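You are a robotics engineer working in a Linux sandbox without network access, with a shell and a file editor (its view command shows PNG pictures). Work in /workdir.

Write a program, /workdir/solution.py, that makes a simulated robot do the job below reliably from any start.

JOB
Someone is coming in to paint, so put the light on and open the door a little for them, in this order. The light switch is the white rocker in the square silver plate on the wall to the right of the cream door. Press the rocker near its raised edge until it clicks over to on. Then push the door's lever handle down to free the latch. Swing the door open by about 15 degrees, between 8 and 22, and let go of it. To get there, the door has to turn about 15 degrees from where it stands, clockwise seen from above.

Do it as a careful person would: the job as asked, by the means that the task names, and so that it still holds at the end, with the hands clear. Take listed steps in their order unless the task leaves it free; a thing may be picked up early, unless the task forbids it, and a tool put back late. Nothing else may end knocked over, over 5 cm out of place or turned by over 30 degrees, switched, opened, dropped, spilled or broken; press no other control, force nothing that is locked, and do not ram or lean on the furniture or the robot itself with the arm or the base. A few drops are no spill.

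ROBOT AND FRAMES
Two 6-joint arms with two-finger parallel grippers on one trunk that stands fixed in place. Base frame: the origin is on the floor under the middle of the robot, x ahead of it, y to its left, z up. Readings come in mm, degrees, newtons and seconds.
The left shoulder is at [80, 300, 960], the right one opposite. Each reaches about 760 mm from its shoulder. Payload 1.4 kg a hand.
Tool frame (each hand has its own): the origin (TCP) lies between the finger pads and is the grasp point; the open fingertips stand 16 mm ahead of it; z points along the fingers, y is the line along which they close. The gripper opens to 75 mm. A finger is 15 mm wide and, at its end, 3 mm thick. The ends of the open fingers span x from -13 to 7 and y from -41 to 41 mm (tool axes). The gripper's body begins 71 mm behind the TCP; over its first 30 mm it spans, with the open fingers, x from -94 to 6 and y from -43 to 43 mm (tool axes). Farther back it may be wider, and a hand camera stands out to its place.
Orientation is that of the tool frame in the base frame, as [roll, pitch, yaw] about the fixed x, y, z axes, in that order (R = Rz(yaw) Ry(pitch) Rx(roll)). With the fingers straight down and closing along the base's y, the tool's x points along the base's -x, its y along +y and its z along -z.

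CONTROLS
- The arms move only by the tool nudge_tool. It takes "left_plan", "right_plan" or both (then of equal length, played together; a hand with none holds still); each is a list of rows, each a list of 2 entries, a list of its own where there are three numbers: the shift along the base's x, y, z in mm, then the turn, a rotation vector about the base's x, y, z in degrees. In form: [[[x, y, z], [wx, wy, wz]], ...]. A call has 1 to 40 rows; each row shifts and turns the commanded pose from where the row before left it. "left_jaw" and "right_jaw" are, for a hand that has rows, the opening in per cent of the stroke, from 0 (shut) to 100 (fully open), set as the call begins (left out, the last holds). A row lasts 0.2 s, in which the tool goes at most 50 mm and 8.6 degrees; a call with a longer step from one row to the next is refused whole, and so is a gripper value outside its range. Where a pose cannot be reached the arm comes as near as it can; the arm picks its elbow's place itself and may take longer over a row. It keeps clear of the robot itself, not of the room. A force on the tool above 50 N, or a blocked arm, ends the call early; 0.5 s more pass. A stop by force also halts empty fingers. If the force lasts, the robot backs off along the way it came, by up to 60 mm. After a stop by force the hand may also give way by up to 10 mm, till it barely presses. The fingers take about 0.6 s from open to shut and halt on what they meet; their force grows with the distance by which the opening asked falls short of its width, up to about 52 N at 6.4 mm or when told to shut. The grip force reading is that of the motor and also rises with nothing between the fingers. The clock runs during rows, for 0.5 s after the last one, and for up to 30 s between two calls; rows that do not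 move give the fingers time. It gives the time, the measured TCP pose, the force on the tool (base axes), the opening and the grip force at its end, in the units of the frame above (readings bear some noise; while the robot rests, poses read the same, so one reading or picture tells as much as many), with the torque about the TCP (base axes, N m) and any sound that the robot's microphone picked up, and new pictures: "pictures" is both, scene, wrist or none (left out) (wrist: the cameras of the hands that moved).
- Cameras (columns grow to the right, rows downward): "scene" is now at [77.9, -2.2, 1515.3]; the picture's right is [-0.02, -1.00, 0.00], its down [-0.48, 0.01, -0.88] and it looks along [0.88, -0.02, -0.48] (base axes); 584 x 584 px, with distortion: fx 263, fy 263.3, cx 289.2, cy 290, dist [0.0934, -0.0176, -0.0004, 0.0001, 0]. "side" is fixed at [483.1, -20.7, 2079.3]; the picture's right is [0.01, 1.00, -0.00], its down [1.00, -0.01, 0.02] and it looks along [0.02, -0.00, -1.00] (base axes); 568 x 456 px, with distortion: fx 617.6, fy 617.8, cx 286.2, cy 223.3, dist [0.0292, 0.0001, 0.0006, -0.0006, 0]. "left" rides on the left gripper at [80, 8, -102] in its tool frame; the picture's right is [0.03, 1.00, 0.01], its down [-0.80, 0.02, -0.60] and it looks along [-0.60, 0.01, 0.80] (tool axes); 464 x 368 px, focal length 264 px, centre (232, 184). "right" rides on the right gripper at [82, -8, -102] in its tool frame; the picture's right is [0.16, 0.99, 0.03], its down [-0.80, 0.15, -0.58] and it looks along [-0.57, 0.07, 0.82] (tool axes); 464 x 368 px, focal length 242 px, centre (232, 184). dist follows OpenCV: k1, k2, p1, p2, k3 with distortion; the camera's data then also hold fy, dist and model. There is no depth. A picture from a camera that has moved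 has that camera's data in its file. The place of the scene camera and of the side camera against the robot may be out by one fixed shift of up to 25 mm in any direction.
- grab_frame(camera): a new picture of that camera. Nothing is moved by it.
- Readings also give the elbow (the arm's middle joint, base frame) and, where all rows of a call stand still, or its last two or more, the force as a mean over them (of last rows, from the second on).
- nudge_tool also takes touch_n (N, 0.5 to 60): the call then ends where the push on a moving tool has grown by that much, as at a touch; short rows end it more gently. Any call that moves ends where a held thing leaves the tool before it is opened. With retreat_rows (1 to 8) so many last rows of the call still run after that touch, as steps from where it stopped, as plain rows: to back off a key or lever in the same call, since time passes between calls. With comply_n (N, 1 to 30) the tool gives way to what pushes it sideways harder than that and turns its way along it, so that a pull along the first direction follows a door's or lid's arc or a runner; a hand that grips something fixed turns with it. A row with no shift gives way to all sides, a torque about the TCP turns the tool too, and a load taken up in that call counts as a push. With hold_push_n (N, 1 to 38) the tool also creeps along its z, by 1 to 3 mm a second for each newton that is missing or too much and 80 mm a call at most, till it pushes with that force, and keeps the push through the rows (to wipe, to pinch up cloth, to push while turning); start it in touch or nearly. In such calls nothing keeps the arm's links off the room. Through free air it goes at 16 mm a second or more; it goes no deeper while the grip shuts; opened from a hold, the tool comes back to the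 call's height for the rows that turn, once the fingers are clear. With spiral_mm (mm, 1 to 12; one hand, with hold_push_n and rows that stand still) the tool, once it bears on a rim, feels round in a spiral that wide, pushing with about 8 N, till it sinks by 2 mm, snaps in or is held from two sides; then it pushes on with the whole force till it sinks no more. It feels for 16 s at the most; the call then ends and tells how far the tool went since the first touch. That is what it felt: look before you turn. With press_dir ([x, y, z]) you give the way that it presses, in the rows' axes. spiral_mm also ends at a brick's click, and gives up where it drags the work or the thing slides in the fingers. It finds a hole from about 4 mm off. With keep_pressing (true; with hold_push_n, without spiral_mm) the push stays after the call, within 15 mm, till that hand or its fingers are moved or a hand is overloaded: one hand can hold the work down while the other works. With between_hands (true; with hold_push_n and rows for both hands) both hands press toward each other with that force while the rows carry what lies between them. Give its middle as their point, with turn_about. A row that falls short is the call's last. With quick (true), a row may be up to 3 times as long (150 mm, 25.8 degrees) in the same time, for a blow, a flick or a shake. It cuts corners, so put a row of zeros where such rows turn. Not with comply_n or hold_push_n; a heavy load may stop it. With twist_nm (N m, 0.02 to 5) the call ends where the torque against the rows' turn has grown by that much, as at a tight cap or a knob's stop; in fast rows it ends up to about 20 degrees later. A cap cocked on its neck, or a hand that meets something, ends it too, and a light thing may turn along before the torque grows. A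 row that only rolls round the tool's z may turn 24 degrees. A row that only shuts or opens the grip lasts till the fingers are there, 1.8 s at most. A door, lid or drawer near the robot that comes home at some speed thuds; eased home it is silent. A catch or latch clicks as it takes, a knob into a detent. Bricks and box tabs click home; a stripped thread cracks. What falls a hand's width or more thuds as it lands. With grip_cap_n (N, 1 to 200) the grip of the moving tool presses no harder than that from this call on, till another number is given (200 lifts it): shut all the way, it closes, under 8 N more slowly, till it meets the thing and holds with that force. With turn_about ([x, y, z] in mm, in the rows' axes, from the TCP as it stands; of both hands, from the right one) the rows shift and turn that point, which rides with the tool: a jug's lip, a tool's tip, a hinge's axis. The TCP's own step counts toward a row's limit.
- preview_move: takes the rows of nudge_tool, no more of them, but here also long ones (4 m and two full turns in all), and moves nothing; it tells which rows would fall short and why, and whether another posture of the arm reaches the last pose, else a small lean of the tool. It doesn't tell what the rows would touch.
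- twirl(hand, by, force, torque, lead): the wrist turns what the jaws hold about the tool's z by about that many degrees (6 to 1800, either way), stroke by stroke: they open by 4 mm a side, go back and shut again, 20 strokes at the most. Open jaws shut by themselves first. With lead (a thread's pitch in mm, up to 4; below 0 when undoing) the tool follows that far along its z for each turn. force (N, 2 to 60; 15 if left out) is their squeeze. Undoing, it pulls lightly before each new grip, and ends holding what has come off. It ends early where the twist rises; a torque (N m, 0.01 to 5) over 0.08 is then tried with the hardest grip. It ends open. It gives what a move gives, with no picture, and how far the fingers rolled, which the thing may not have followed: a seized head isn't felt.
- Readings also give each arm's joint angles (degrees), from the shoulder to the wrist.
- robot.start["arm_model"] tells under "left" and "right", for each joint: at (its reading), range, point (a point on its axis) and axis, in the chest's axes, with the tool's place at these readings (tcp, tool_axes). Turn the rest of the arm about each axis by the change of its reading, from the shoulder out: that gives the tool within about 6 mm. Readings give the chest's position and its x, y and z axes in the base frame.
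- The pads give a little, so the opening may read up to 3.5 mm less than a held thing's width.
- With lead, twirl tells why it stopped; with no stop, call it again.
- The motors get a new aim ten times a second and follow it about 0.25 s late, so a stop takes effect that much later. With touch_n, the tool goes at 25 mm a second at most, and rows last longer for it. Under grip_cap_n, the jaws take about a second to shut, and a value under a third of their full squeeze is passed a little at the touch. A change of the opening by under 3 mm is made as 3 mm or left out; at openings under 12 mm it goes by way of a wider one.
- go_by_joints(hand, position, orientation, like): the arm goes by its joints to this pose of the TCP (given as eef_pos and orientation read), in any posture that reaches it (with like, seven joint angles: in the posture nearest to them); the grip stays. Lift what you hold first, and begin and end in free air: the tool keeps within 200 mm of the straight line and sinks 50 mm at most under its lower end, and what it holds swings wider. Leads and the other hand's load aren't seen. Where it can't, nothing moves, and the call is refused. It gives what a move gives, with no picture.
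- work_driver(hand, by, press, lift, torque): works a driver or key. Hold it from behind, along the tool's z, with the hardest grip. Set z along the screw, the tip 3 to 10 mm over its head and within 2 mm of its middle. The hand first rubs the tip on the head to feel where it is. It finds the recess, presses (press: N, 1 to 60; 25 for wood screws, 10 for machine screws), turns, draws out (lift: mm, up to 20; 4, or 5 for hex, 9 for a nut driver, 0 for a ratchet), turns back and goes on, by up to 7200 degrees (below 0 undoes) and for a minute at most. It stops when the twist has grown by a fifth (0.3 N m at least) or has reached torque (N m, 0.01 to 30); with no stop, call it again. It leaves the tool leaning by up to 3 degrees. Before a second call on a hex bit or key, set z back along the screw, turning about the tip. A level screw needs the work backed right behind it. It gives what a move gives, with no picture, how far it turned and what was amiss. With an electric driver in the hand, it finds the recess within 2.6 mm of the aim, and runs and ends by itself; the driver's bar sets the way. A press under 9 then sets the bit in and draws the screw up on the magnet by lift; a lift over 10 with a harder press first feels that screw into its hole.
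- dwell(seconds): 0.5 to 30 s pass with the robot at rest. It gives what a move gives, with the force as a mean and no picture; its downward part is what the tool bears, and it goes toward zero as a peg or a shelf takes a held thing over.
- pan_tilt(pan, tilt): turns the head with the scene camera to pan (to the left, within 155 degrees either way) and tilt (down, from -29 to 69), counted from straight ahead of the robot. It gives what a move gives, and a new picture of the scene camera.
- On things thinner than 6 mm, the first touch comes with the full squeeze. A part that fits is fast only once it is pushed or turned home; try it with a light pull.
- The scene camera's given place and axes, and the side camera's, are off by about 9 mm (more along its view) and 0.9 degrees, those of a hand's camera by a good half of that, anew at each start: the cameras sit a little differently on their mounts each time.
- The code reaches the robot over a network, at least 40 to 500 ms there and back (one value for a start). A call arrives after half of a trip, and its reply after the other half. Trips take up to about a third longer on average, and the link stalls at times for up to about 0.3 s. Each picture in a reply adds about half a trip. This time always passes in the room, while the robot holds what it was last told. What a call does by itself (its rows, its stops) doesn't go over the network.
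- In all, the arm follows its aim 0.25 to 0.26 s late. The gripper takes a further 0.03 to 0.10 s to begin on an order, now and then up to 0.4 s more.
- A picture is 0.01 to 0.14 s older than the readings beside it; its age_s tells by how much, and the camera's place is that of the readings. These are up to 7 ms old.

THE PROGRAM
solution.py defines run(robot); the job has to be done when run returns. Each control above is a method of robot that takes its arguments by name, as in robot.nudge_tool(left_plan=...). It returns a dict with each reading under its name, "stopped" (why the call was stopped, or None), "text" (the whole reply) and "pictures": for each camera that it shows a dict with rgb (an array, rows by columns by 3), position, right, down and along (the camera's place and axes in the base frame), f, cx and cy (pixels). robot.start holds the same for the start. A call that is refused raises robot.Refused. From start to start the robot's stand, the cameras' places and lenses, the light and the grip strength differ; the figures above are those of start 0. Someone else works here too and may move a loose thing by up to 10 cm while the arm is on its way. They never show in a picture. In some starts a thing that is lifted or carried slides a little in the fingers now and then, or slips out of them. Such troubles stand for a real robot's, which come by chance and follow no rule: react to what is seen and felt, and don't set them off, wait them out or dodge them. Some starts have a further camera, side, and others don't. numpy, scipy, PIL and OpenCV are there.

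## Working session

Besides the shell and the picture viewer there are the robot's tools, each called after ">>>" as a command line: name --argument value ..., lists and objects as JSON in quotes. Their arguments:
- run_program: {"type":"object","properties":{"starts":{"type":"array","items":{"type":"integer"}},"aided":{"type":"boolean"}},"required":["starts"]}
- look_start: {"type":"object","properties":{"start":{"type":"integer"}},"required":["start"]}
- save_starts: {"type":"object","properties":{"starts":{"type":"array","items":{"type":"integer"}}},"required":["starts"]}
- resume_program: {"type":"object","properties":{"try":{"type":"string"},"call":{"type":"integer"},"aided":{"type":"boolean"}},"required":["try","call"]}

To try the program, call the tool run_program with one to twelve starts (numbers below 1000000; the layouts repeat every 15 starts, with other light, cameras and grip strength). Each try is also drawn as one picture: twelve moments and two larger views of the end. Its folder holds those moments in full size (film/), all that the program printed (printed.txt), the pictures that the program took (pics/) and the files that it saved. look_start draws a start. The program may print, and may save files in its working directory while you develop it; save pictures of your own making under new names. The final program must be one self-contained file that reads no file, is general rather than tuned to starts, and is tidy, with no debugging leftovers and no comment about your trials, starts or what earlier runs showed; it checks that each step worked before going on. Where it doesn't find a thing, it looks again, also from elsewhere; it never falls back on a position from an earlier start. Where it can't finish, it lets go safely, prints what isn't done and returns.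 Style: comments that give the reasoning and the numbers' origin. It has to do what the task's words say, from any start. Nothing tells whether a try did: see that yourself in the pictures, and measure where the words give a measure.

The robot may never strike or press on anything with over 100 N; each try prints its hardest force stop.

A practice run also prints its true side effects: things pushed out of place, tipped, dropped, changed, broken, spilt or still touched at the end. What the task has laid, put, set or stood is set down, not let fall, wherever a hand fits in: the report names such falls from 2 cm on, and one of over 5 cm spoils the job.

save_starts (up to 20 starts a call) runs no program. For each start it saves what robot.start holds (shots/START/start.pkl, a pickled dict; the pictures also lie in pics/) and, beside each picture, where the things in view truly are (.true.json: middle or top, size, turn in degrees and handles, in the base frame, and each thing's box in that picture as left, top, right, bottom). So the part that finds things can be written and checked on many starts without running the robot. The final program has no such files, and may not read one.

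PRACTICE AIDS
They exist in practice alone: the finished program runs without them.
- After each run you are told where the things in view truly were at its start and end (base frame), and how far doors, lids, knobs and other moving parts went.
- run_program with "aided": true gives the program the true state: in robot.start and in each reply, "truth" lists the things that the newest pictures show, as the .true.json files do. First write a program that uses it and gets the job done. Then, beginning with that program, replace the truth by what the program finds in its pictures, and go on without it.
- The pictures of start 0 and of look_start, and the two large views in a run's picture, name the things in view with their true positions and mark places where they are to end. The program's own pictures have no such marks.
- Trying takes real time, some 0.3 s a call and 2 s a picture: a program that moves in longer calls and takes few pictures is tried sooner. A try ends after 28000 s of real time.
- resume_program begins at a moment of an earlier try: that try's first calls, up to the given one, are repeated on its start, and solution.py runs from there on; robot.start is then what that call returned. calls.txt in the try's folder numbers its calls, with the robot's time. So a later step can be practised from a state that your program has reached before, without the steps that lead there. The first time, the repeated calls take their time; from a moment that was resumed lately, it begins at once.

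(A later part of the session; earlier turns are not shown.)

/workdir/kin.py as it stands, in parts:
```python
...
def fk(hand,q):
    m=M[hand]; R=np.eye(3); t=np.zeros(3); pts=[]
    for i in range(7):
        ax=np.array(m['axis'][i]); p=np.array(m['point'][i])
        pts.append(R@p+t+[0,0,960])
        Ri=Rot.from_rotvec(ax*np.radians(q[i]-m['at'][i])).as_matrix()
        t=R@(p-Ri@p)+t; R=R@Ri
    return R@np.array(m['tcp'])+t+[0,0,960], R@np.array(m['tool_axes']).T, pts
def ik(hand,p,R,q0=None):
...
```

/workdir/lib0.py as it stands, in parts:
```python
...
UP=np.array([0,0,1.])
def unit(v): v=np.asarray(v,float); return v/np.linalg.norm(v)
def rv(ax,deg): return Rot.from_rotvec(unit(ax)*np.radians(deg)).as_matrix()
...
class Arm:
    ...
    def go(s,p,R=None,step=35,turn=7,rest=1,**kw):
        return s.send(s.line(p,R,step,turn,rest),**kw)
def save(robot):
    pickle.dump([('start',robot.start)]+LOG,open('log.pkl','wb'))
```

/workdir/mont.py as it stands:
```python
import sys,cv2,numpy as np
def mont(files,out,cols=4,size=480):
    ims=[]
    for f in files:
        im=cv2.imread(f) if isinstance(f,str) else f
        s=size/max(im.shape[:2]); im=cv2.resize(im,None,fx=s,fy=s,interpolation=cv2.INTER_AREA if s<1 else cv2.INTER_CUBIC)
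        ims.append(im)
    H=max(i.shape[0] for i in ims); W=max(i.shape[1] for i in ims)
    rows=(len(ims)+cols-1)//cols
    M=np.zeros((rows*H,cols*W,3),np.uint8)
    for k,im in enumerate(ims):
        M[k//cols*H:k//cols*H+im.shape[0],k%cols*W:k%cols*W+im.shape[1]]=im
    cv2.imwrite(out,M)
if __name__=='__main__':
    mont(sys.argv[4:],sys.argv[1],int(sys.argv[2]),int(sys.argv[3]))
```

View /workdir/pics/a.png

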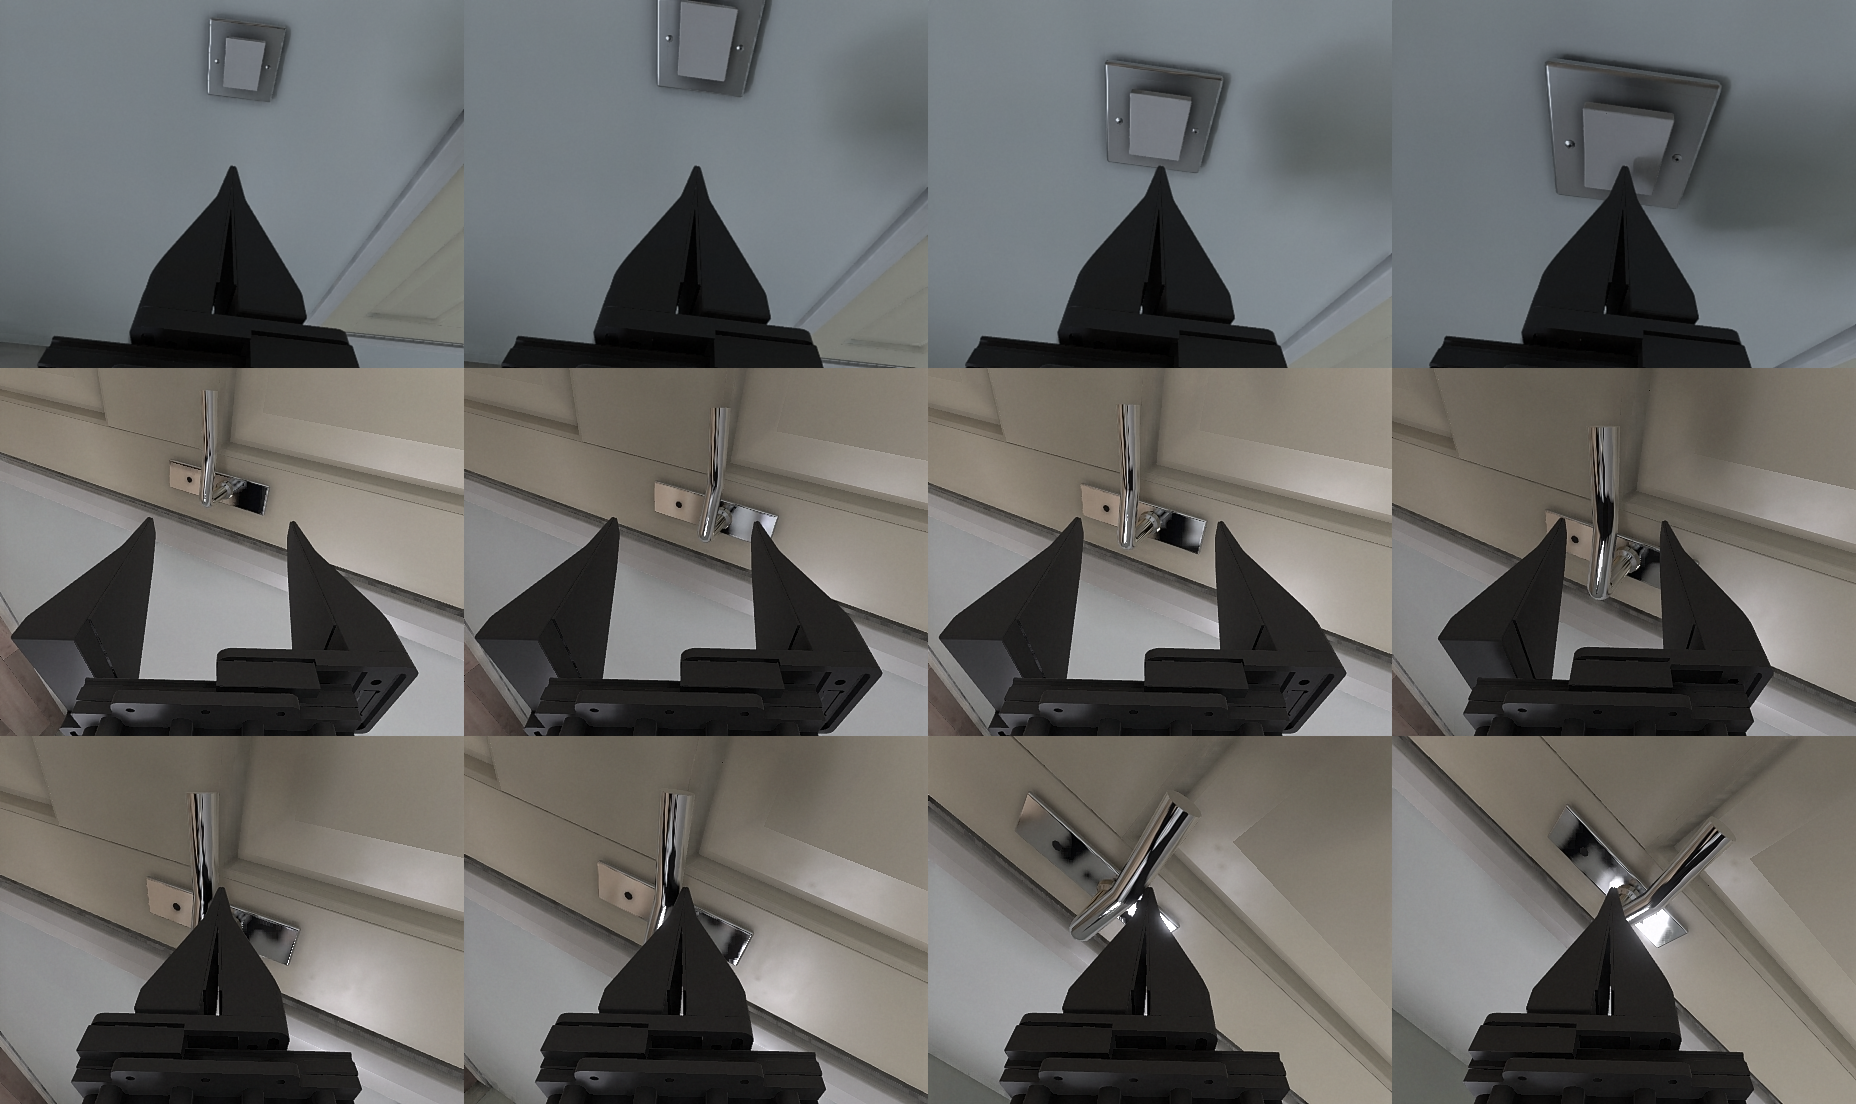

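```bash
cd /workdir; cat > an1.py <<'E'
import pickle,numpy as np,cv2
np.set_printoptions(precision=1,suppress=True,linewidth=200)
L=pickle.load(open('runs/002_start0/log.pkl','rb'))
print(L[2][1]['truth']); print(L[3][1]['truth']); print(L[5][1]['text'])
def proj(c,P):
    d=np.array(P)-c['position']; z=d@c['along']; return np.array([c['cx']+c['f']*(d@c['right'])/z,c['cy']+c['f']*(d@c['down'])/z]),z
for tag,r in L[1:]:
    for k,c in r['pictures'].items():
        if k=='right': print(tag,proj(c,[722,-224,1196]),[t.get('box') for t in r['truth']][:1])
E
python3 an1.py; python3 - <<'E'
import cv2,sys
sys.path.insert(0,'/workdir')
from mont import mont
P='/workdir/runs/002_start0/pics/'
mont([cv2.imread(P+'014_right.png')[30:230,140:350],cv2.imread(P+'003_scene.png')[220:400,300:480],cv2.imread(P+'020_left.png')[40:250,110:320],cv2.imread(P+'020_scene.png')[250:430,80:260]],'/workdir/pics/a.png',2,630)
E
```

```text
[{'name': 'light switch rocker', 'centre': [722.0, -224.0, 1196.0], 'handles': [[718.0, -224.0, 1176.0]], 'moves': 'turns', 'axis': [-0.01, -1.0, 0.0], 'pivot': [724.0, -224.0, 1196.0], 'now': -7.0, 'shut_open': [-7.0, 7.0]}, {'name': 'door lever', 'centre': [766.0, 237.0, 1024.0], 'handles': [[688.0, 268.0, 1025.0]], 'moves': 'turns', 'axis': [-1.0, 0.01, 0.0], 'pivot': [745.0, 198.0, 1023.0], 'now': -0.0, 'shut_open': [0.0, 40.0]}, {'name': 'door', 'centre': [769.0, 525.0, 1002.0], 'handles': [[686.0, 254.0, 981.0]], 'moves': 'turns', 'axis': [0.0, 0.0, -1.0], 'pivot': [749.0, 918.0, 1003.0], 'now': 0.0, 'shut_open': [0.0, 100.0]}]
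[{'name': 'light switch rocker', 'centre': [722.0, -224.0, 1196.0], 'handles': [[718.0, -224.0, 1176.0]], 'moves': 'turns', 'axis': [-0.01, -1.0, 0.0], 'pivot': [724.0, -224.0, 1196.0], 'now': -7.0, 'shut_open': [-7.0, 7.0]}, {'name': 'door lever', 'centre': [766.0, 237.0, 1024.0], 'handles': [[688.0, 268.0, 1025.0]], 'moves': 'turns', 'axis': [-1.0, 0.01, 0.0], 'pivot': [745.0, 198.0, 1023.0], 'now': -0.0, 'shut_open': [0.0, 40.0]}, {'name': 'door', 'centre': [769.0, 525.0, 1002.0], 'handles': [[686.0, 254.0, 981.0]], 'moves': 'turns', 'axis': [0.0, 0.0, -1.0], 'pivot': [749.0, 918.0, 1003.0], 'now': 0.0, 'shut_open': [0.0, 100.0]}]
clock: 9.9
left_eef_pos: [398.8, 303.4, 895.4]
left_orientation: [179.7, 0.2, -179.9]
left_force: [-0.7, -0.7, 0.8]
left_mean force: [0.12, 0.04, 0.22]
left_ft_torque: [0.03, 0.02, 0.03]
left_grip_width: 75.0
left_grasp_force: 0.1
left_joint angles: [-0.4, 26.4, 0.0, 91.3, 62.2, 90.3, -0.3]
left_elbow: [196.9, 300.9, 1196.0]
right_eef_pos: [687.4, -223.5, 1182.3]
right_orientation: [41.8, 89.4, 41.2]
right_force: [-5.7, 0.0, -2.3]
right_mean force: [-7.58, -0.71, -3.71]
right_ft_torque: [0.03, -0.05, -0.02]
right_grip_width: 0.0
right_grasp_force: 40.4
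right_joint angles: [9.6, 27.8, 0.0, 69.0, -7.3, 100.2, 0.3]
right_elbow: [200.9, -276.0, 1193.8]
right joints allow a turn about the tool's z of: [110.0, -110.0]
chest position: [-0.0, 0.1, 960.1]
chest axes: [[1.0, 0.0, 0.0], [0.0, 1.0, 0.0], [0.0, 0.0, 1.0]]
head pan, tilt: [-1.0, 28.8]
sw200 (array([232.9, 104.6]), np.float64(305.09818)) [None]
sw120 (array([235.2,  92.4]), np.float64(219.44106)) [None]
sw60 (array([223.5, 171.3]), np.float64(200.07743999999994)) [None]
sw35 (array([227.1, 180.3]), np.float64(172.35842000000005)) [None]
step (array([226.4, 181.8]), np.float64(167.03856999999996)) [None]
step (array([228.1, 185.2]), np.float64(163.10540000000003)) [None]
step (array([227.3, 187.9]), np.float64(159.33658000000005)) [None]
step (array([228. , 191.9]), np.float64(156.19103)) [None]
step (array([227.2, 194.5]), np.float64(153.52970999999997)) [None]
step (array([228.5, 198.5]), np.float64(149.7205)) [None]
step (array([228.3, 202.9]), np.float64(145.75458000000003)) [None]
step (array([226.7, 206.9]), np.float64(141.92744)) [None]
after (array([224.2, 180.1]), np.float64(197.65068999999997)) [None]
```

View /workdir/pics/a.png

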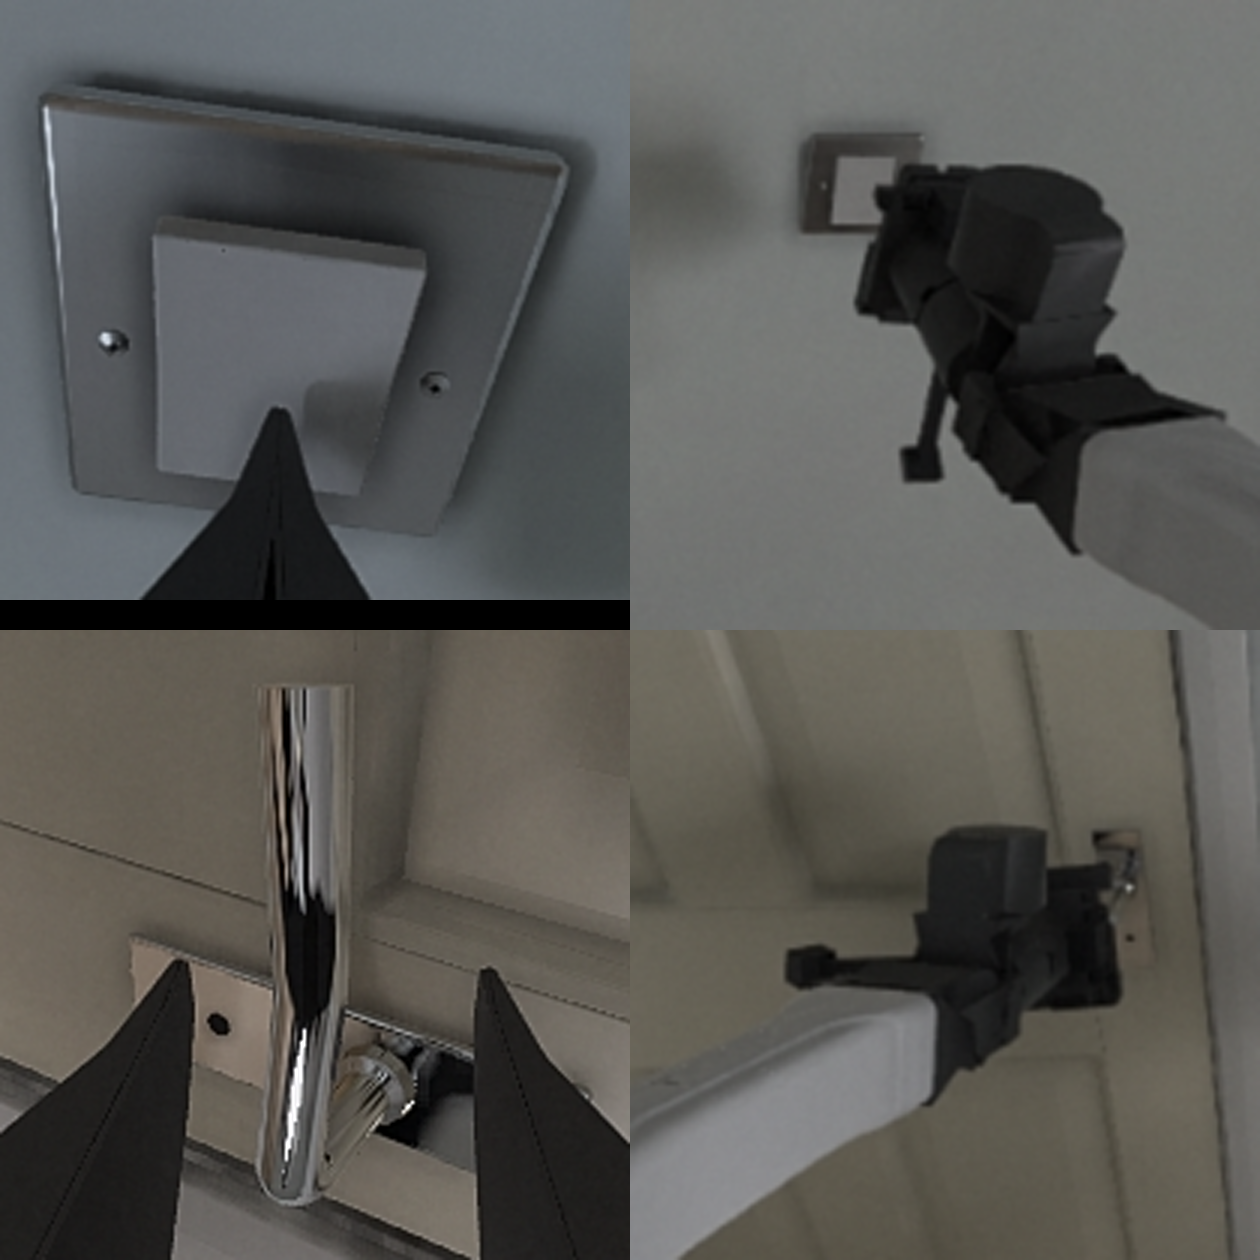

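```bash
cd /workdir; cat > an2.py <<'E'
import pickle,numpy as np,cv2,json
from scipy.optimize import least_squares
from scipy.spatial.transform import Rotation as Rot
np.set_printoptions(precision=1,suppress=True,linewidth=200)
# rocker size from the true boxes in scene/side cameras
def projd(c,P):
    d=np.atleast_2d(P)-c['position']; X=np.c_[d@c['right'],d@c['down'],d@c['along']]
    K=np.array([[c['f'],0,c['cx']],[0,c.get('fy',c['f']),c['cy']],[0,0,1]])
    return cv2.projectPoints(X,np.zeros(3),np.zeros(3),K,np.array(c.get('dist',np.zeros(5)),float))[0][:,0]
ims=[]
for i in range(20):
    s=pickle.load(open(f'shots/{i}/start.pkl','rb')); c=s['pictures']['scene']
    t=json.load(open(f'shots/{i}/pics/000_scene.true.json'))['things']
    ctr=np.array(t[0]['centre']); left=-np.array(t[0]['axis']); left/=np.linalg.norm(left)
    b=t[0]['box']; off=np.array([b[0]+b[2],b[1]+b[3]])/2-projd(c,ctr)[0]
    g=np.arange(-70,70,.5); U,V=np.meshgrid(g,g)
    uv=(projd(c,ctr-U.reshape(-1,1)*left-V.reshape(-1,1)*[0,0,1])+off).reshape(*U.shape,2).astype(np.float32)
    im=cv2.remap(c['rgb'][...,::-1],uv[...,0],uv[...,1],cv2.INTER_CUBIC).copy()
    for a in(-43,43):
        for bb in(-43,43): cv2.circle(im,(140+2*a,140+2*bb),2,(0,0,255),-1)
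    for a in(-22,22):
        for bb in(-28,28): cv2.circle(im,(140+2*a,140+2*bb),2,(0,255,0),-1)
    ims.append(im); print(i,off)
from mont import mont
mont(ims,'pics/a.png',5,280)
L=pickle.load(open('runs/002_start0/log.pkl','rb'))
r=L[12][1]; c=r['pictures']['right']
px=(np.array([(154,234),(425,266),(359,495),(158,469),(43,98),(568,166),(432,535),(74,490),(112,342),(434,383)])+.5)/3-.5+[140,30]
def model(x):
    w,h,d0,d1,sc=x
    return np.array([[-d0,-w,-h],[-d0,w,-h],[-d1,w,h],[-d1,-w,h],[0,-43,-43],[0,43,-43],[0,43,43],[0,-43,43],[-1,-sc,0],[-1,sc,0]])+[724,-224,1196]
def cam(x):
    Q=Rot.from_rotvec(np.radians(x[3:6])).as_matrix()
    return dict(c,position=c['position']+x[:3],right=Q@c['right'],down=Q@c['down'],along=Q@c['along'])
o=least_squares(lambda x:(projd(cam(x),model(x[6:]))-px).ravel(),np.r_[np.zeros(6),22,28,7,1,30])
print(o.x,o.fun)
Q=Rot.from_rotvec(np.radians(o.x[3:6])).as_matrix()
print('tcp true-read',c['position']+o.x[:3]+Q@(r['right_eef_pos']-c['position'])-r['right_eef_pos'])
R=Rot.from_euler('xyz',r['right_orientation'],degrees=True).as_matrix()
for t in [[0,0,16],[7,0,16],[-3,0,16],[0,0,0]]: print(t,projd(c,r['right_eef_pos']+R@t))
E
python3 an2.py
```

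```text
0 [ 0.1 -4. ]
1 [-4.4 -5.2]
2 [-4. -6.]
3 [ 4.3 -2.1]
4 [ 6.9 -3.6]
5 [-17.9   1.8]
6 [8.5 5.2]
7 [ 6.9 -4.7]
8 [17.9 -5.9]
9 [-0.1  0.5]
10 [ 7.  -3.7]
11 [ 9.9 -7.3]
12 [12.1 -2.7]
13 [-3.  4.]
14 [-8.4  2.9]
15 [-4.4  1.4]
16 [ 4.6 -4.7]
17 [-3.4 -5.7]
18 [-1.6 -3.6]
19 [-7.4 -4.6]
[-15.7   5.1  17.2   2.2  -3.9  -0.1  22.2  28.1  12.    5.6  32.3] [ 0.3 -0.6  0.1  0.7  0.3 -0.2  0.2  0.2 -0.9 -0.6 -1.   0.9  0.5 -0.   0.2  0.4  0.4 -0.4  0.4 -0.3]
tcp true-read [-21.6   1.8  24.1]
[0, 0, 16] [[228.2 181.1]]
[7, 0, 16] [[230.1 171.4]]
[-3, 0, 16] [[227.4 185.2]]
[0, 0, 0] [[226.8 197.9]]
```

View /workdir/pics/a.png

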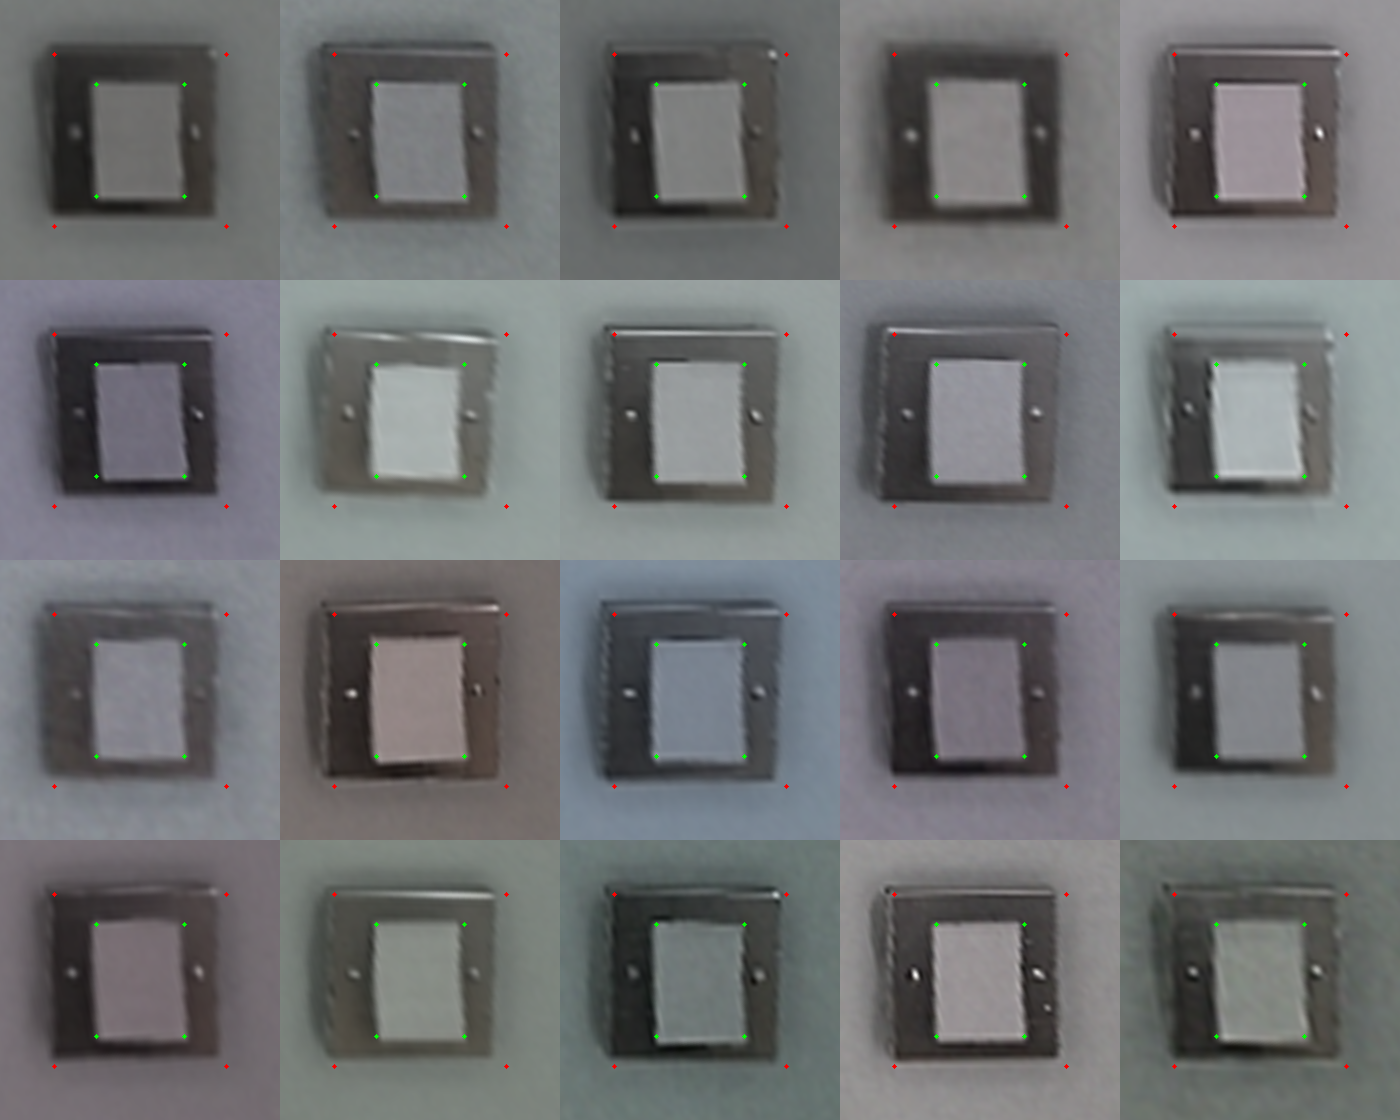

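```bash
cd /workdir; head -c 1500 runs/002_start0/calls.txt; cat > an3.py <<'E'
import pickle,numpy as np,re,sys
from kin import *
np.set_printoptions(precision=2,suppress=True,linewidth=200)
d=sys.argv[1]
L=pickle.load(open(d+'/log.pkl','rb'))
lines=[l for l in open(d+'/printed.txt') if ' err ' in l]
idx=[0,1,3,4,5,6]
def jac(h,q):
    p,R,_=fk(h,q); J=[]
    for i in idx:
        qq=np.array(q,float); qq[i]+=.01; pp,RR,_=fk(h,qq)
        J.append(np.r_[(pp-p)/1000,Rot.from_matrix(RR@R.T).as_rotvec()]/np.radians(.01))
    return np.array(J).T
D=[];T=[]
for (tag,r),l in zip(L[1:],lines):
    h='right' if 'right joints allow' in r['text'] else 'left'
    v=[np.array(x.split(),float) for x in re.findall(r'\[([-\d. ]+)\]',l)[:3]]
    q=np.array(r[h+'_joint angles']); p,R,_=fk(h,q)
    Rm=Rot.from_euler('xyz',r[h+'_orientation'],degrees=True).as_matrix()
    qc,e=ik(h,p-v[1],Rot.from_rotvec(-np.radians(v[2])).as_matrix()@R,q)
    tau=-jac(h,q).T@np.r_[r[h+'_force'],r[h+'_ft_torque']]
    print(tag,'fkerr',p-r[h+'_eef_pos'],'dq',(qc-q)[idx],'tau',tau); D.append(np.radians(qc-q)[idx]);T.append(tau)
D=np.array(D);T=np.array(T); print((D*T).sum(0)/(D*D).sum(0))
E
python3 an3.py runs/002_start0
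```

```text
1 3.5 s nudge_tool
2 5.3 s nudge_tool
3 7.0 s nudge_tool
4 8.5 s nudge_tool
5 9.9 s nudge_tool
6 11.4 s nudge_tool
7 12.9 s nudge_tool
8 14.4 s nudge_tool
9 15.9 s nudge_tool
10 17.4 s nudge_tool
11 18.9 s nudge_tool
12 20.4 s nudge_tool
13 21.9 s nudge_tool
14 24.5 s nudge_tool
15 28.5 s nudge_tool
16 30.3 s nudge_tool
17 31.8 s nudge_tool
18 34.0 s nudge_tool
19 36.2 s nudge_tool
20 38.2 s nudge_tool
21 40.2 s nudge_tool
22 42.1 s nudge_tool
23 44.0 s nudge_tool
24 45.7 s nudge_tool
25 47.5 s nudge_tool
26 49.7 s nudge_tool
27 52.3 s nudge_tool
28 55.4 s nudge_tool
29 58.6 s nudge_tool
30 61.0 s nudge_tool
31 63.1 s nudge_tool
32 74.1 s dwell
sw200 fkerr [ 0.26 -0.25 -0.02] dq [ 0.28  0.31  0.73 -0.63  0.68 -0.5 ] tau [ 1.06  0.93  0.73  0.32 -0.37  0.1 ]
sw120 fkerr [ 0.17  0.38 -0.11] dq [-0.41  0.14  0.03  0.13 -0.51 -0.33] tau [ 0.35 -0.36 -1.42 -0.84 -0.26  0.03]
sw60 fkerr [-0.02 -0.15 -0.05] dq [-0.44  0.48 -1.12 -0.08 -0.54 -0.33] tau [-0.41 -0.28 -1.54 -0.97 -0.08 -0.03]
sw35 fkerr [-0.15  0.2   0.43] dq [-0.37  0.98 -1.89  1.21 -0.38 -0.35] tau [ 0.05 -0.38 -1.27 -0.78 -0.17 -0.03]
step fkerr [ 0.18  0.   -0.16] dq [-0.39  0.71 -1.25  1.04 -0.39 -0.32] tau [-0.42 -0.1  -1.13 -0.73 -0.03 -0.03]
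step fkerr [ 0.02  0.5  -0.02] dq [-0.2   0.76 -1.26  1.01 -0.2  -0.32] tau [-0.01  0.02 -1.16 -0.78 -0.16 -0.01]
step fkerr [ 0.23 -0.51 -0.05] dq [-0.28  0.66 -0.94  0.78 -0.28 -0.32] tau [-0.65 -0.5  -1.33 -0.84  0.06 -0.05]
step fkerr [-0.12  0.6  -0.76] dq [-0.15  0.61 -0.9   0.79 -0.15 -0.32] tau [ 0.03 -0.98 -2.47 -1.57 -0.25  0.04]
step fkerr [ 0.02  0.31 -0.41] dq [-0.27  0.84 -1.16  0.82 -0.27 -0.32] tau [-0.04 -0.74 -1.52 -0.95 -0.15 -0.04]
step fkerr [-0.01  0.28 -0.32] dq [-0.15  0.8  -1.02  0.72 -0.15 -0.32] tau [-0.19 -0.32 -1.33 -0.9  -0.16 -0.02]
step fkerr [-0.11  0.35 -0.12] dq [-0.14  0.57 -0.64  0.57 -0.24 -0.32] tau [ 0.4  -0.09 -1.21 -0.88 -0.3   0.01]
step fkerr [-0.09  0.43 -0.04] dq [-0.18  0.44 -0.33  0.39 -0.18 -0.32] tau [ 0.08 -0.86 -1.67 -1.1  -0.18 -0.  ]
after fkerr [ 0.08  0.4  -0.22] dq [ 0.14 -0.77 -0.45  0.51  0.44 -0.32] tau [-0.23  0.04  0.92  0.55  0.16 -0.05]
away fkerr [ 0.13  0.05 -0.05] dq [-0.12 -0.89  0.3   0.06  0.18 -0.47] tau [ 0.17 -0.64  0.28 -0.1   0.1  -0.01]
lv150 fkerr [ 0.16 -0.21  0.29] dq [-0.51 -0.21 -0.47 -0.01 -0.77 -0.5 ] tau [-0.07  0.03  0.63  0.41  0.06  0.06]
lv100 fkerr [ 0.15 -0.54  0.5 ] dq [-0.33  0.27 -0.02  0.01 -0.56 -0.49] tau [ 0.02  0.64  0.63  0.24 -0.06  0.03]
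lv60 fkerr [ 0.15 -0.23  0.48] dq [-0.37  0.49 -0.85  0.81 -0.66 -0.4 ] tau [-0.18 -0.11 -1.35 -0.86 -0.16 -0.23]
lv0 fkerr [0.07 0.27 0.07] dq [-0.38  0.66 -1.24 -0.13 -0.17 -0.46] tau [ 0.09 -0.12 -1.49 -1.08 -0.3  -0.23]
grip fkerr [0.01 0.25 0.82] dq [-0.41  0.55 -0.88  0.41 -0.3  -0.5 ] tau [ 0.81 -0.2  -1.32 -0.9  -0.45 -0.19]
down10 fkerr [ 0.1  -0.12  0.21] dq [-0.4   0.17  0.51  0.73 -0.77  0.58] tau [-0.91  0.89  1.11  0.58  0.22  0.14]
down20 fkerr [ 0.2   0.17 -0.03] dq [-0.24  0.23  1.26  1.69 -1.12  0.57] tau [-0.78  2.08  2.44  1.32  0.19  0.27]
down30 fkerr [-0.01  0.04 -0.63] dq [-0.08  0.72  1.47  2.5  -1.57  1.13] tau [ 0.32  2.28  2.15  1.08 -0.15  0.25]
down38 fkerr [ 0.09 -0.39  0.78] dq [ 0.32  1.18  0.98  4.11 -1.43  1.04] tau [ 1.08  2.3   2.04  0.99 -0.35  0.25]
pull1 fkerr [0.31 0.08 0.4 ] dq [ 0.1   0.05  1.76  5.65 -1.86  1.02] tau [-0.03  0.7   2.09  1.11 -0.07  0.13]
pull2 fkerr [ 0.04 -0.19  0.03] dq [-0.1   0.25 -0.06  1.55 -0.74  0.44] tau [-0.24  0.28  0.14  0.13  0.03  0.1 ]
pull4 fkerr [0.03 0.56 0.44] dq [-0.28 -0.84  0.28  0.1  -0.25 -0.38] tau [ 0.24 -0.43  0.77  0.46 -0.16  0.06]
swing4 fkerr [-0.09  0.42 -0.17] dq [ 0.16 -0.94 -0.64  0.72  0.32 -0.41] tau [ 0.31 -0.7  -0.62 -0.26 -0.06 -0.09]
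swing9 fkerr [-0.27 -0.07 -0.44] dq [-0.37 -0.57  0.14 -0.19 -0.48 -0.7 ] tau [-0.23  0.05  1.18  0.67  0.11  0.09]
swing15 fkerr [-0.05  0.11  0.17] dq [-0.5  -0.89  0.76  0.42 -0.6  -0.37] tau [-0.46 -0.25  0.3   0.23  0.14  0.01]
open fkerr [-0.03  0.21 -0.54] dq [-0.54 -0.82  0.37  0.62 -0.69 -0.31] tau [-0.14 -0.23  0.67  0.42  0.09  0.06]
back fkerr [0.17 0.08 0.24] dq [-0.9  -0.12 -0.06  1.19 -1.23 -0.71] tau [-0.43 -0.18  0.54  0.45  0.14  0.06]
[29.51 19.37 71.95  7.12  2.49  7.31]
```

```bash
cd /workdir; cat > an4.py <<'E'
import pickle,numpy as np,cv2
from mont import mont
np.set_printoptions(precision=1,suppress=True,linewidth=200)
L=dict(pickle.load(open('runs/002_start0/log.pkl','rb')))
def ray(c,uv):
    d=c['along']+c['right']*(uv[0]-c['cx'])/c['f']+c['down']*(uv[1]-c['cy'])/c['f']; return d/np.linalg.norm(d)
def tri(obs):
    A=np.zeros((3,3));b=np.zeros(3)
    for c,uv in obs:
        d=ray(c,uv);Pm=np.eye(3)-np.outer(d,d);A+=Pm;b+=Pm@c['position']
    X=np.linalg.solve(A,b); return X,np.array([np.linalg.norm(np.cross(ray(c,uv),X-c['position'])) for c,uv in obs])
cs=[L[k]['pictures']['left'] for k in['lv150','lv100','lv60','lv0']]
print('end',tri(list(zip(cs,[(210,22),(257,39),(201,36),(212,58)]))))
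print('hole',tri(list(zip(cs,[(189,111),(214,136),(177,140),(183,171)]))))
mont([cs[0]['rgb'][0:170,140:310,::-1],cs[1]['rgb'][20:190,170:340,::-1],cs[2]['rgb'][20:190,130:300,::-1],L['down38']['pictures']['left']['rgb'][30:230,75:275,::-1],L['pull4']['pictures']['left']['rgb'][30:250,140:360,::-1],L['swing9']['pictures']['left']['rgb'][0:220,140:360,::-1]],'pics/a.png',3,600)
E
python3 an4.py
```

```text
end (array([719.5, 315.2, 989.4]), array([7.1, 1.5, 1.4, 6.6]))
hole (array([755.8, 200.4, 925.3]), array([7.9, 0.5, 0.3, 8.4]))
```

View /workdir/pics/a.png

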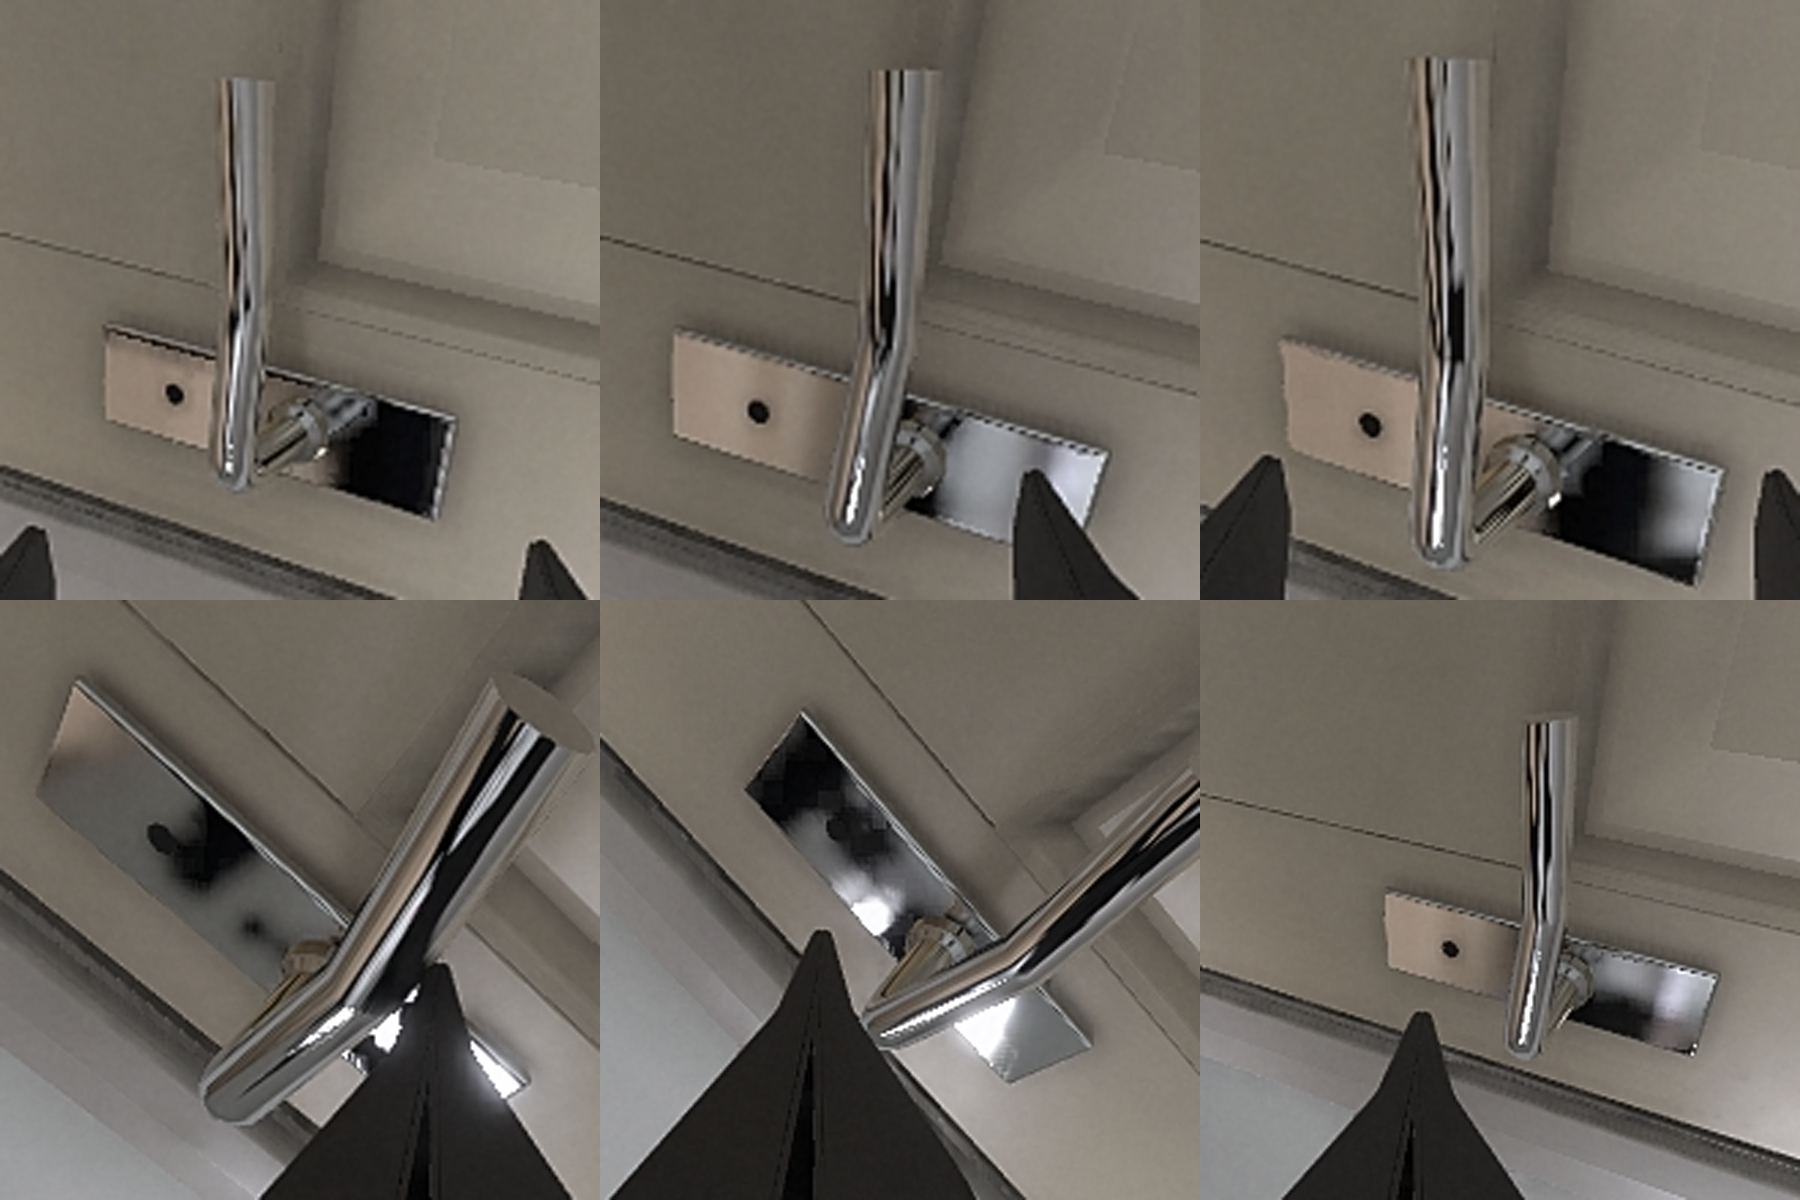

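```bash
cd /workdir; cat > an5.py <<'E'
import pickle,numpy as np,cv2
from scipy.optimize import least_squares
from scipy.spatial.transform import Rotation as Rot
np.set_printoptions(precision=1,suppress=True,linewidth=200)
L=dict(pickle.load(open('runs/002_start0/log.pkl','rb')))
N=None
V={'lv150':((140,0),600/170,[(106,329),(106,416),(455,418),(435,519),(174,394),(247,79),(232,470),(243,325)]),
'lv100':((170,20),600/170,[(77,331),(73,435),(506,452),N,(158,411),(305,70),(252,520),(285,350)]),
'lv60':((130,20),600/170,[(81,340),(88,453),(523,470),(496,586),(170,425),(250,59),(241,540),(252,360)]),
'down38':((75,30),3,[(77,82),(37,192),(528,486),N,(160,238),(547,114),(235,485),(365,410)]),
'pull4':((140,30),600/220,[(203,113),(146,187),(491,446),(409,482),(238,231),N,(290,423),(420,370)]),
'swing9':((140,0),600/220,[(184,293),(189,365),(517,374),(494,454),(250,348),(351,119),(323,440),(347,322)]),
'lv0':((110,40),3,[(131,308),N,N,N,(219,394),(307,55),(292,540),N])}
# model frame: x into door, y to hinge, z up, origin pivot on plate face
def model(m):
    w,zb,zt,zk,so,el,ex,ez,kl,kx,kz=m
    return np.array([[0,w,zb],[0,-w,zb],[0,w,zt],[0,-w,zt],[0,0,zk],[-ex,el,ez],[-so,0,0],[-kx,kl,kz]])
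def proj(c,P):
    d=P-c['position']; z=d@c['along']; return np.c_[c['cx']+c['f']*(d@c['right'])/z,c['cy']+c['f']*(d@c['down'])/z]
def res(x):
    M=model(x[:11]); out=[]; P=x[11:].reshape(-1,6)
    for (k,(o,z,pts)),p in zip(V.items(),P):
        uv=proj(L[k]['pictures']['left'],Rot.from_rotvec(np.radians(p[3:])).apply(M)+p[:3])
        for a,b in zip(uv,pts):
            if b: out+=list(a-((np.array(b)+.5)/z-.5+o))
    out.append(10*(x[2]-x[1]-150))
    return np.array(out)
o=least_squares(res,np.r_[20,-100,50,-57,52,120,50,0,55,55,3,np.tile([760,198,990,0,0,0],len(V))])
print(o.x[:11],o.fun.std())
for k,p in zip(V,o.x[11:].reshape(-1,6)): print(k,p,L[k]['left_eef_pos'],'handle',Rot.from_rotvec(np.radians(p[3:])).apply([-54,70,2])+p[:3])
E
python3 an5.py
```

```text
[ 19.5 -90.5  59.5 -56.5  47.6 112.   41.1  -4.1  53.3  54.1   6.3] 0.5193155192498244
lv150 [752.7 200.5 977.4   2.4   3.6  -3.6] [556.7, 267.2, 1094.7] handle [703.5 273.5 985.6]
lv100 [762.4 196.4 979.7   2.2   3.9  -4.6] [600.4, 267.5, 1027.3] handle [714.6 270.3 987.9]
lv60 [759.  199.6 983.4   1.6   3.9  -4.8] [634.0, 266.9, 1056.0] handle [711.3 273.7 990.8]
down38 [767.4 191.3 989.7   2.9   4.8  -3.5] [701.0, 262.9, 1016.8] handle [718.3 264.1 999.6]
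pull4 [768.6 189.3 988.5   2.4   4.5  -4.5] [645.1, 258.6, 974.0] handle [720.7 263.1 997.6]
swing9 [762.9 189.8 977.6   1.7   4.3  -4.2] [589.5, 284.8, 1019.0] handle [714.6 263.5 985.5]
lv0 [764.7 197.6 987.9   1.3   4.   -4.1] [685.3, 266.6, 1020.5] handle [716.2 271.2 995.1]
```

```bash
cd /workdir; cat >> lib0.py <<'E'
IDX=[0,1,3,4,5,6]; KJ=np.array([80,80,80,10,10,10.])
def fkj(m,q):
    R=np.eye(3); t=np.zeros(3); A=[];Pp=[]
    for i in IDX:
        ax=np.array(m['axis'][i]); p=np.array(m['point'][i]); A.append(R@ax); Pp.append(R@p+t)
        Ri=Rot.from_rotvec(ax*np.radians(q[i]-m['at'][i])).as_matrix()
        t=R@(p-Ri@p)+t; R=R@Ri
    p=R@np.array(m['tcp'])+t
    J=np.array([np.r_[np.cross(a,p-b)/1000,a] for a,b in zip(A,Pp)]).T
    return p+[0,0,960],R@np.array(m['tool_axes']).T,J
def loaded(arm,p,R,F):
    m=arm.robot.start['arm_model'][arm.hand]; q=np.array(arm.r[arm.hand+'_joint angles'],float)
    for _ in range(20):
        pp,RR,J=fkj(m,q); e=np.r_[(p-pp)/1000,Rot.from_matrix(R@RR.T).as_rotvec()]
        q[IDX]+=np.degrees(np.linalg.solve(J.T@J+1e-5*np.eye(6),J.T@e))
    q[IDX]+=np.degrees(J[:3].T@F/KJ)
    pp,RR,_=fkj(m,q); return pp,Rot.from_matrix(RR).as_matrix()
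def now(r): return [x['now'] for x in r.get('truth',[])]
E
cat lib0.py > solution.py; cat >> solution.py <<'E'
def run(robot):
  try:
    t={th['name']:th for th in robot.start['truth']}
    L=t['door lever']; n=unit(-np.array(L['axis'])); left=np.cross(UP,n)
    s=np.array([734,-226,1150.])
    A=Arm(robot,'right'); R=np.c_[-UP,left,n]
    A.go(s-200*n,R,jaw=0,tag='sw200')
    A.go(s-40*n,R,tag='sw60')
    A.go(A.cp+(s-30*n-A.p),R,pictures='wrist',tag='sw35')
    for k in range(10):
        r=A.go(A.cp+4*n,tag='step',rest=2,pictures='wrist'); print(now(r))
        if 'click' in r['text']: print(r['text']); break
    A.go(s-60*n,R,pictures='both',tag='after')
    A.go(s-250*n-150*UP,R,tag='away')
    B=Arm(robot,'left'); E=Rot.from_rotvec(np.radians([1.5,4,-4])).as_matrix()
    z=rv([0,1,0],35)@[1,0,0]; y=np.array([0,1,0.]); R=E@np.c_[y,np.cross(z,y),z]; z=R[:,2]
    piv=np.array([766,197,989.]); h=piv+E@[-48,80,1.5]+5*z; hinge=piv+720*left
    B.go(h-150*z,R,jaw=65,tag='lv150')
    B.go(h-40*z,R,pictures='wrist',tag='lv40')
    B.go(B.cp+h-B.p,R,step=15,pictures='wrist',tag='lv0')
    B.go(B.cp,R,jaw=0,rest=4,pictures='both',tag='grip')
    p0,R0=B.p,B.R
    a=0
    for F in [3,6,9,12,15,18,21,24,27]:
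        Q=rv(-n,min(a+4,40)); p,R=loaded(B,piv+Q@(p0-piv),Q@R0,-F*(Q@UP))
        B.go(p,R,step=8,turn=3,rest=2,pictures='wrist',tag=f'down{F}')
        u=B.p-piv;v=p0-piv
        a=np.degrees(np.arctan2(v@UP,v@left)-np.arctan2(u@UP,u@left))
        print('  angle',a,'roll',np.degrees(Rot.from_matrix(B.R@R0.T).as_rotvec()),B.p-p0,now(B.r),B.r['left_joint angles'])
        if now(B.r)[-2]>39: break
    Q=rv(-n,40); p1,R1=piv+Q@(p0-piv),Q@R0; Fd=-F*(Q@UP)
    for a in [1,2,4]:
        Q=rv(-UP,a); B.go(*loaded(B,hinge+Q@(p1-hinge),Q@R1,Q@Fd),step=6,rest=2,pictures='wrist',tag=f'pull{a}')
        print(now(B.r))
    for a in [4,9,15]:
        Q=rv(-UP,a); B.go(hinge+Q@(p0-hinge),Q@R0,step=8,turn=4,rest=2,pictures='wrist',tag=f'swing{a}')
        print(now(B.r))
    B.go(B.cp,jaw=80,rest=4,pictures='wrist',tag='open')
    B.go(B.cp-70*B.cR[:,2],step=15,pictures='both',tag='back')
    print(now(B.r))
    robot.dwell(seconds=10)
  finally: save(robot)
E
```

```text
(no output)
```

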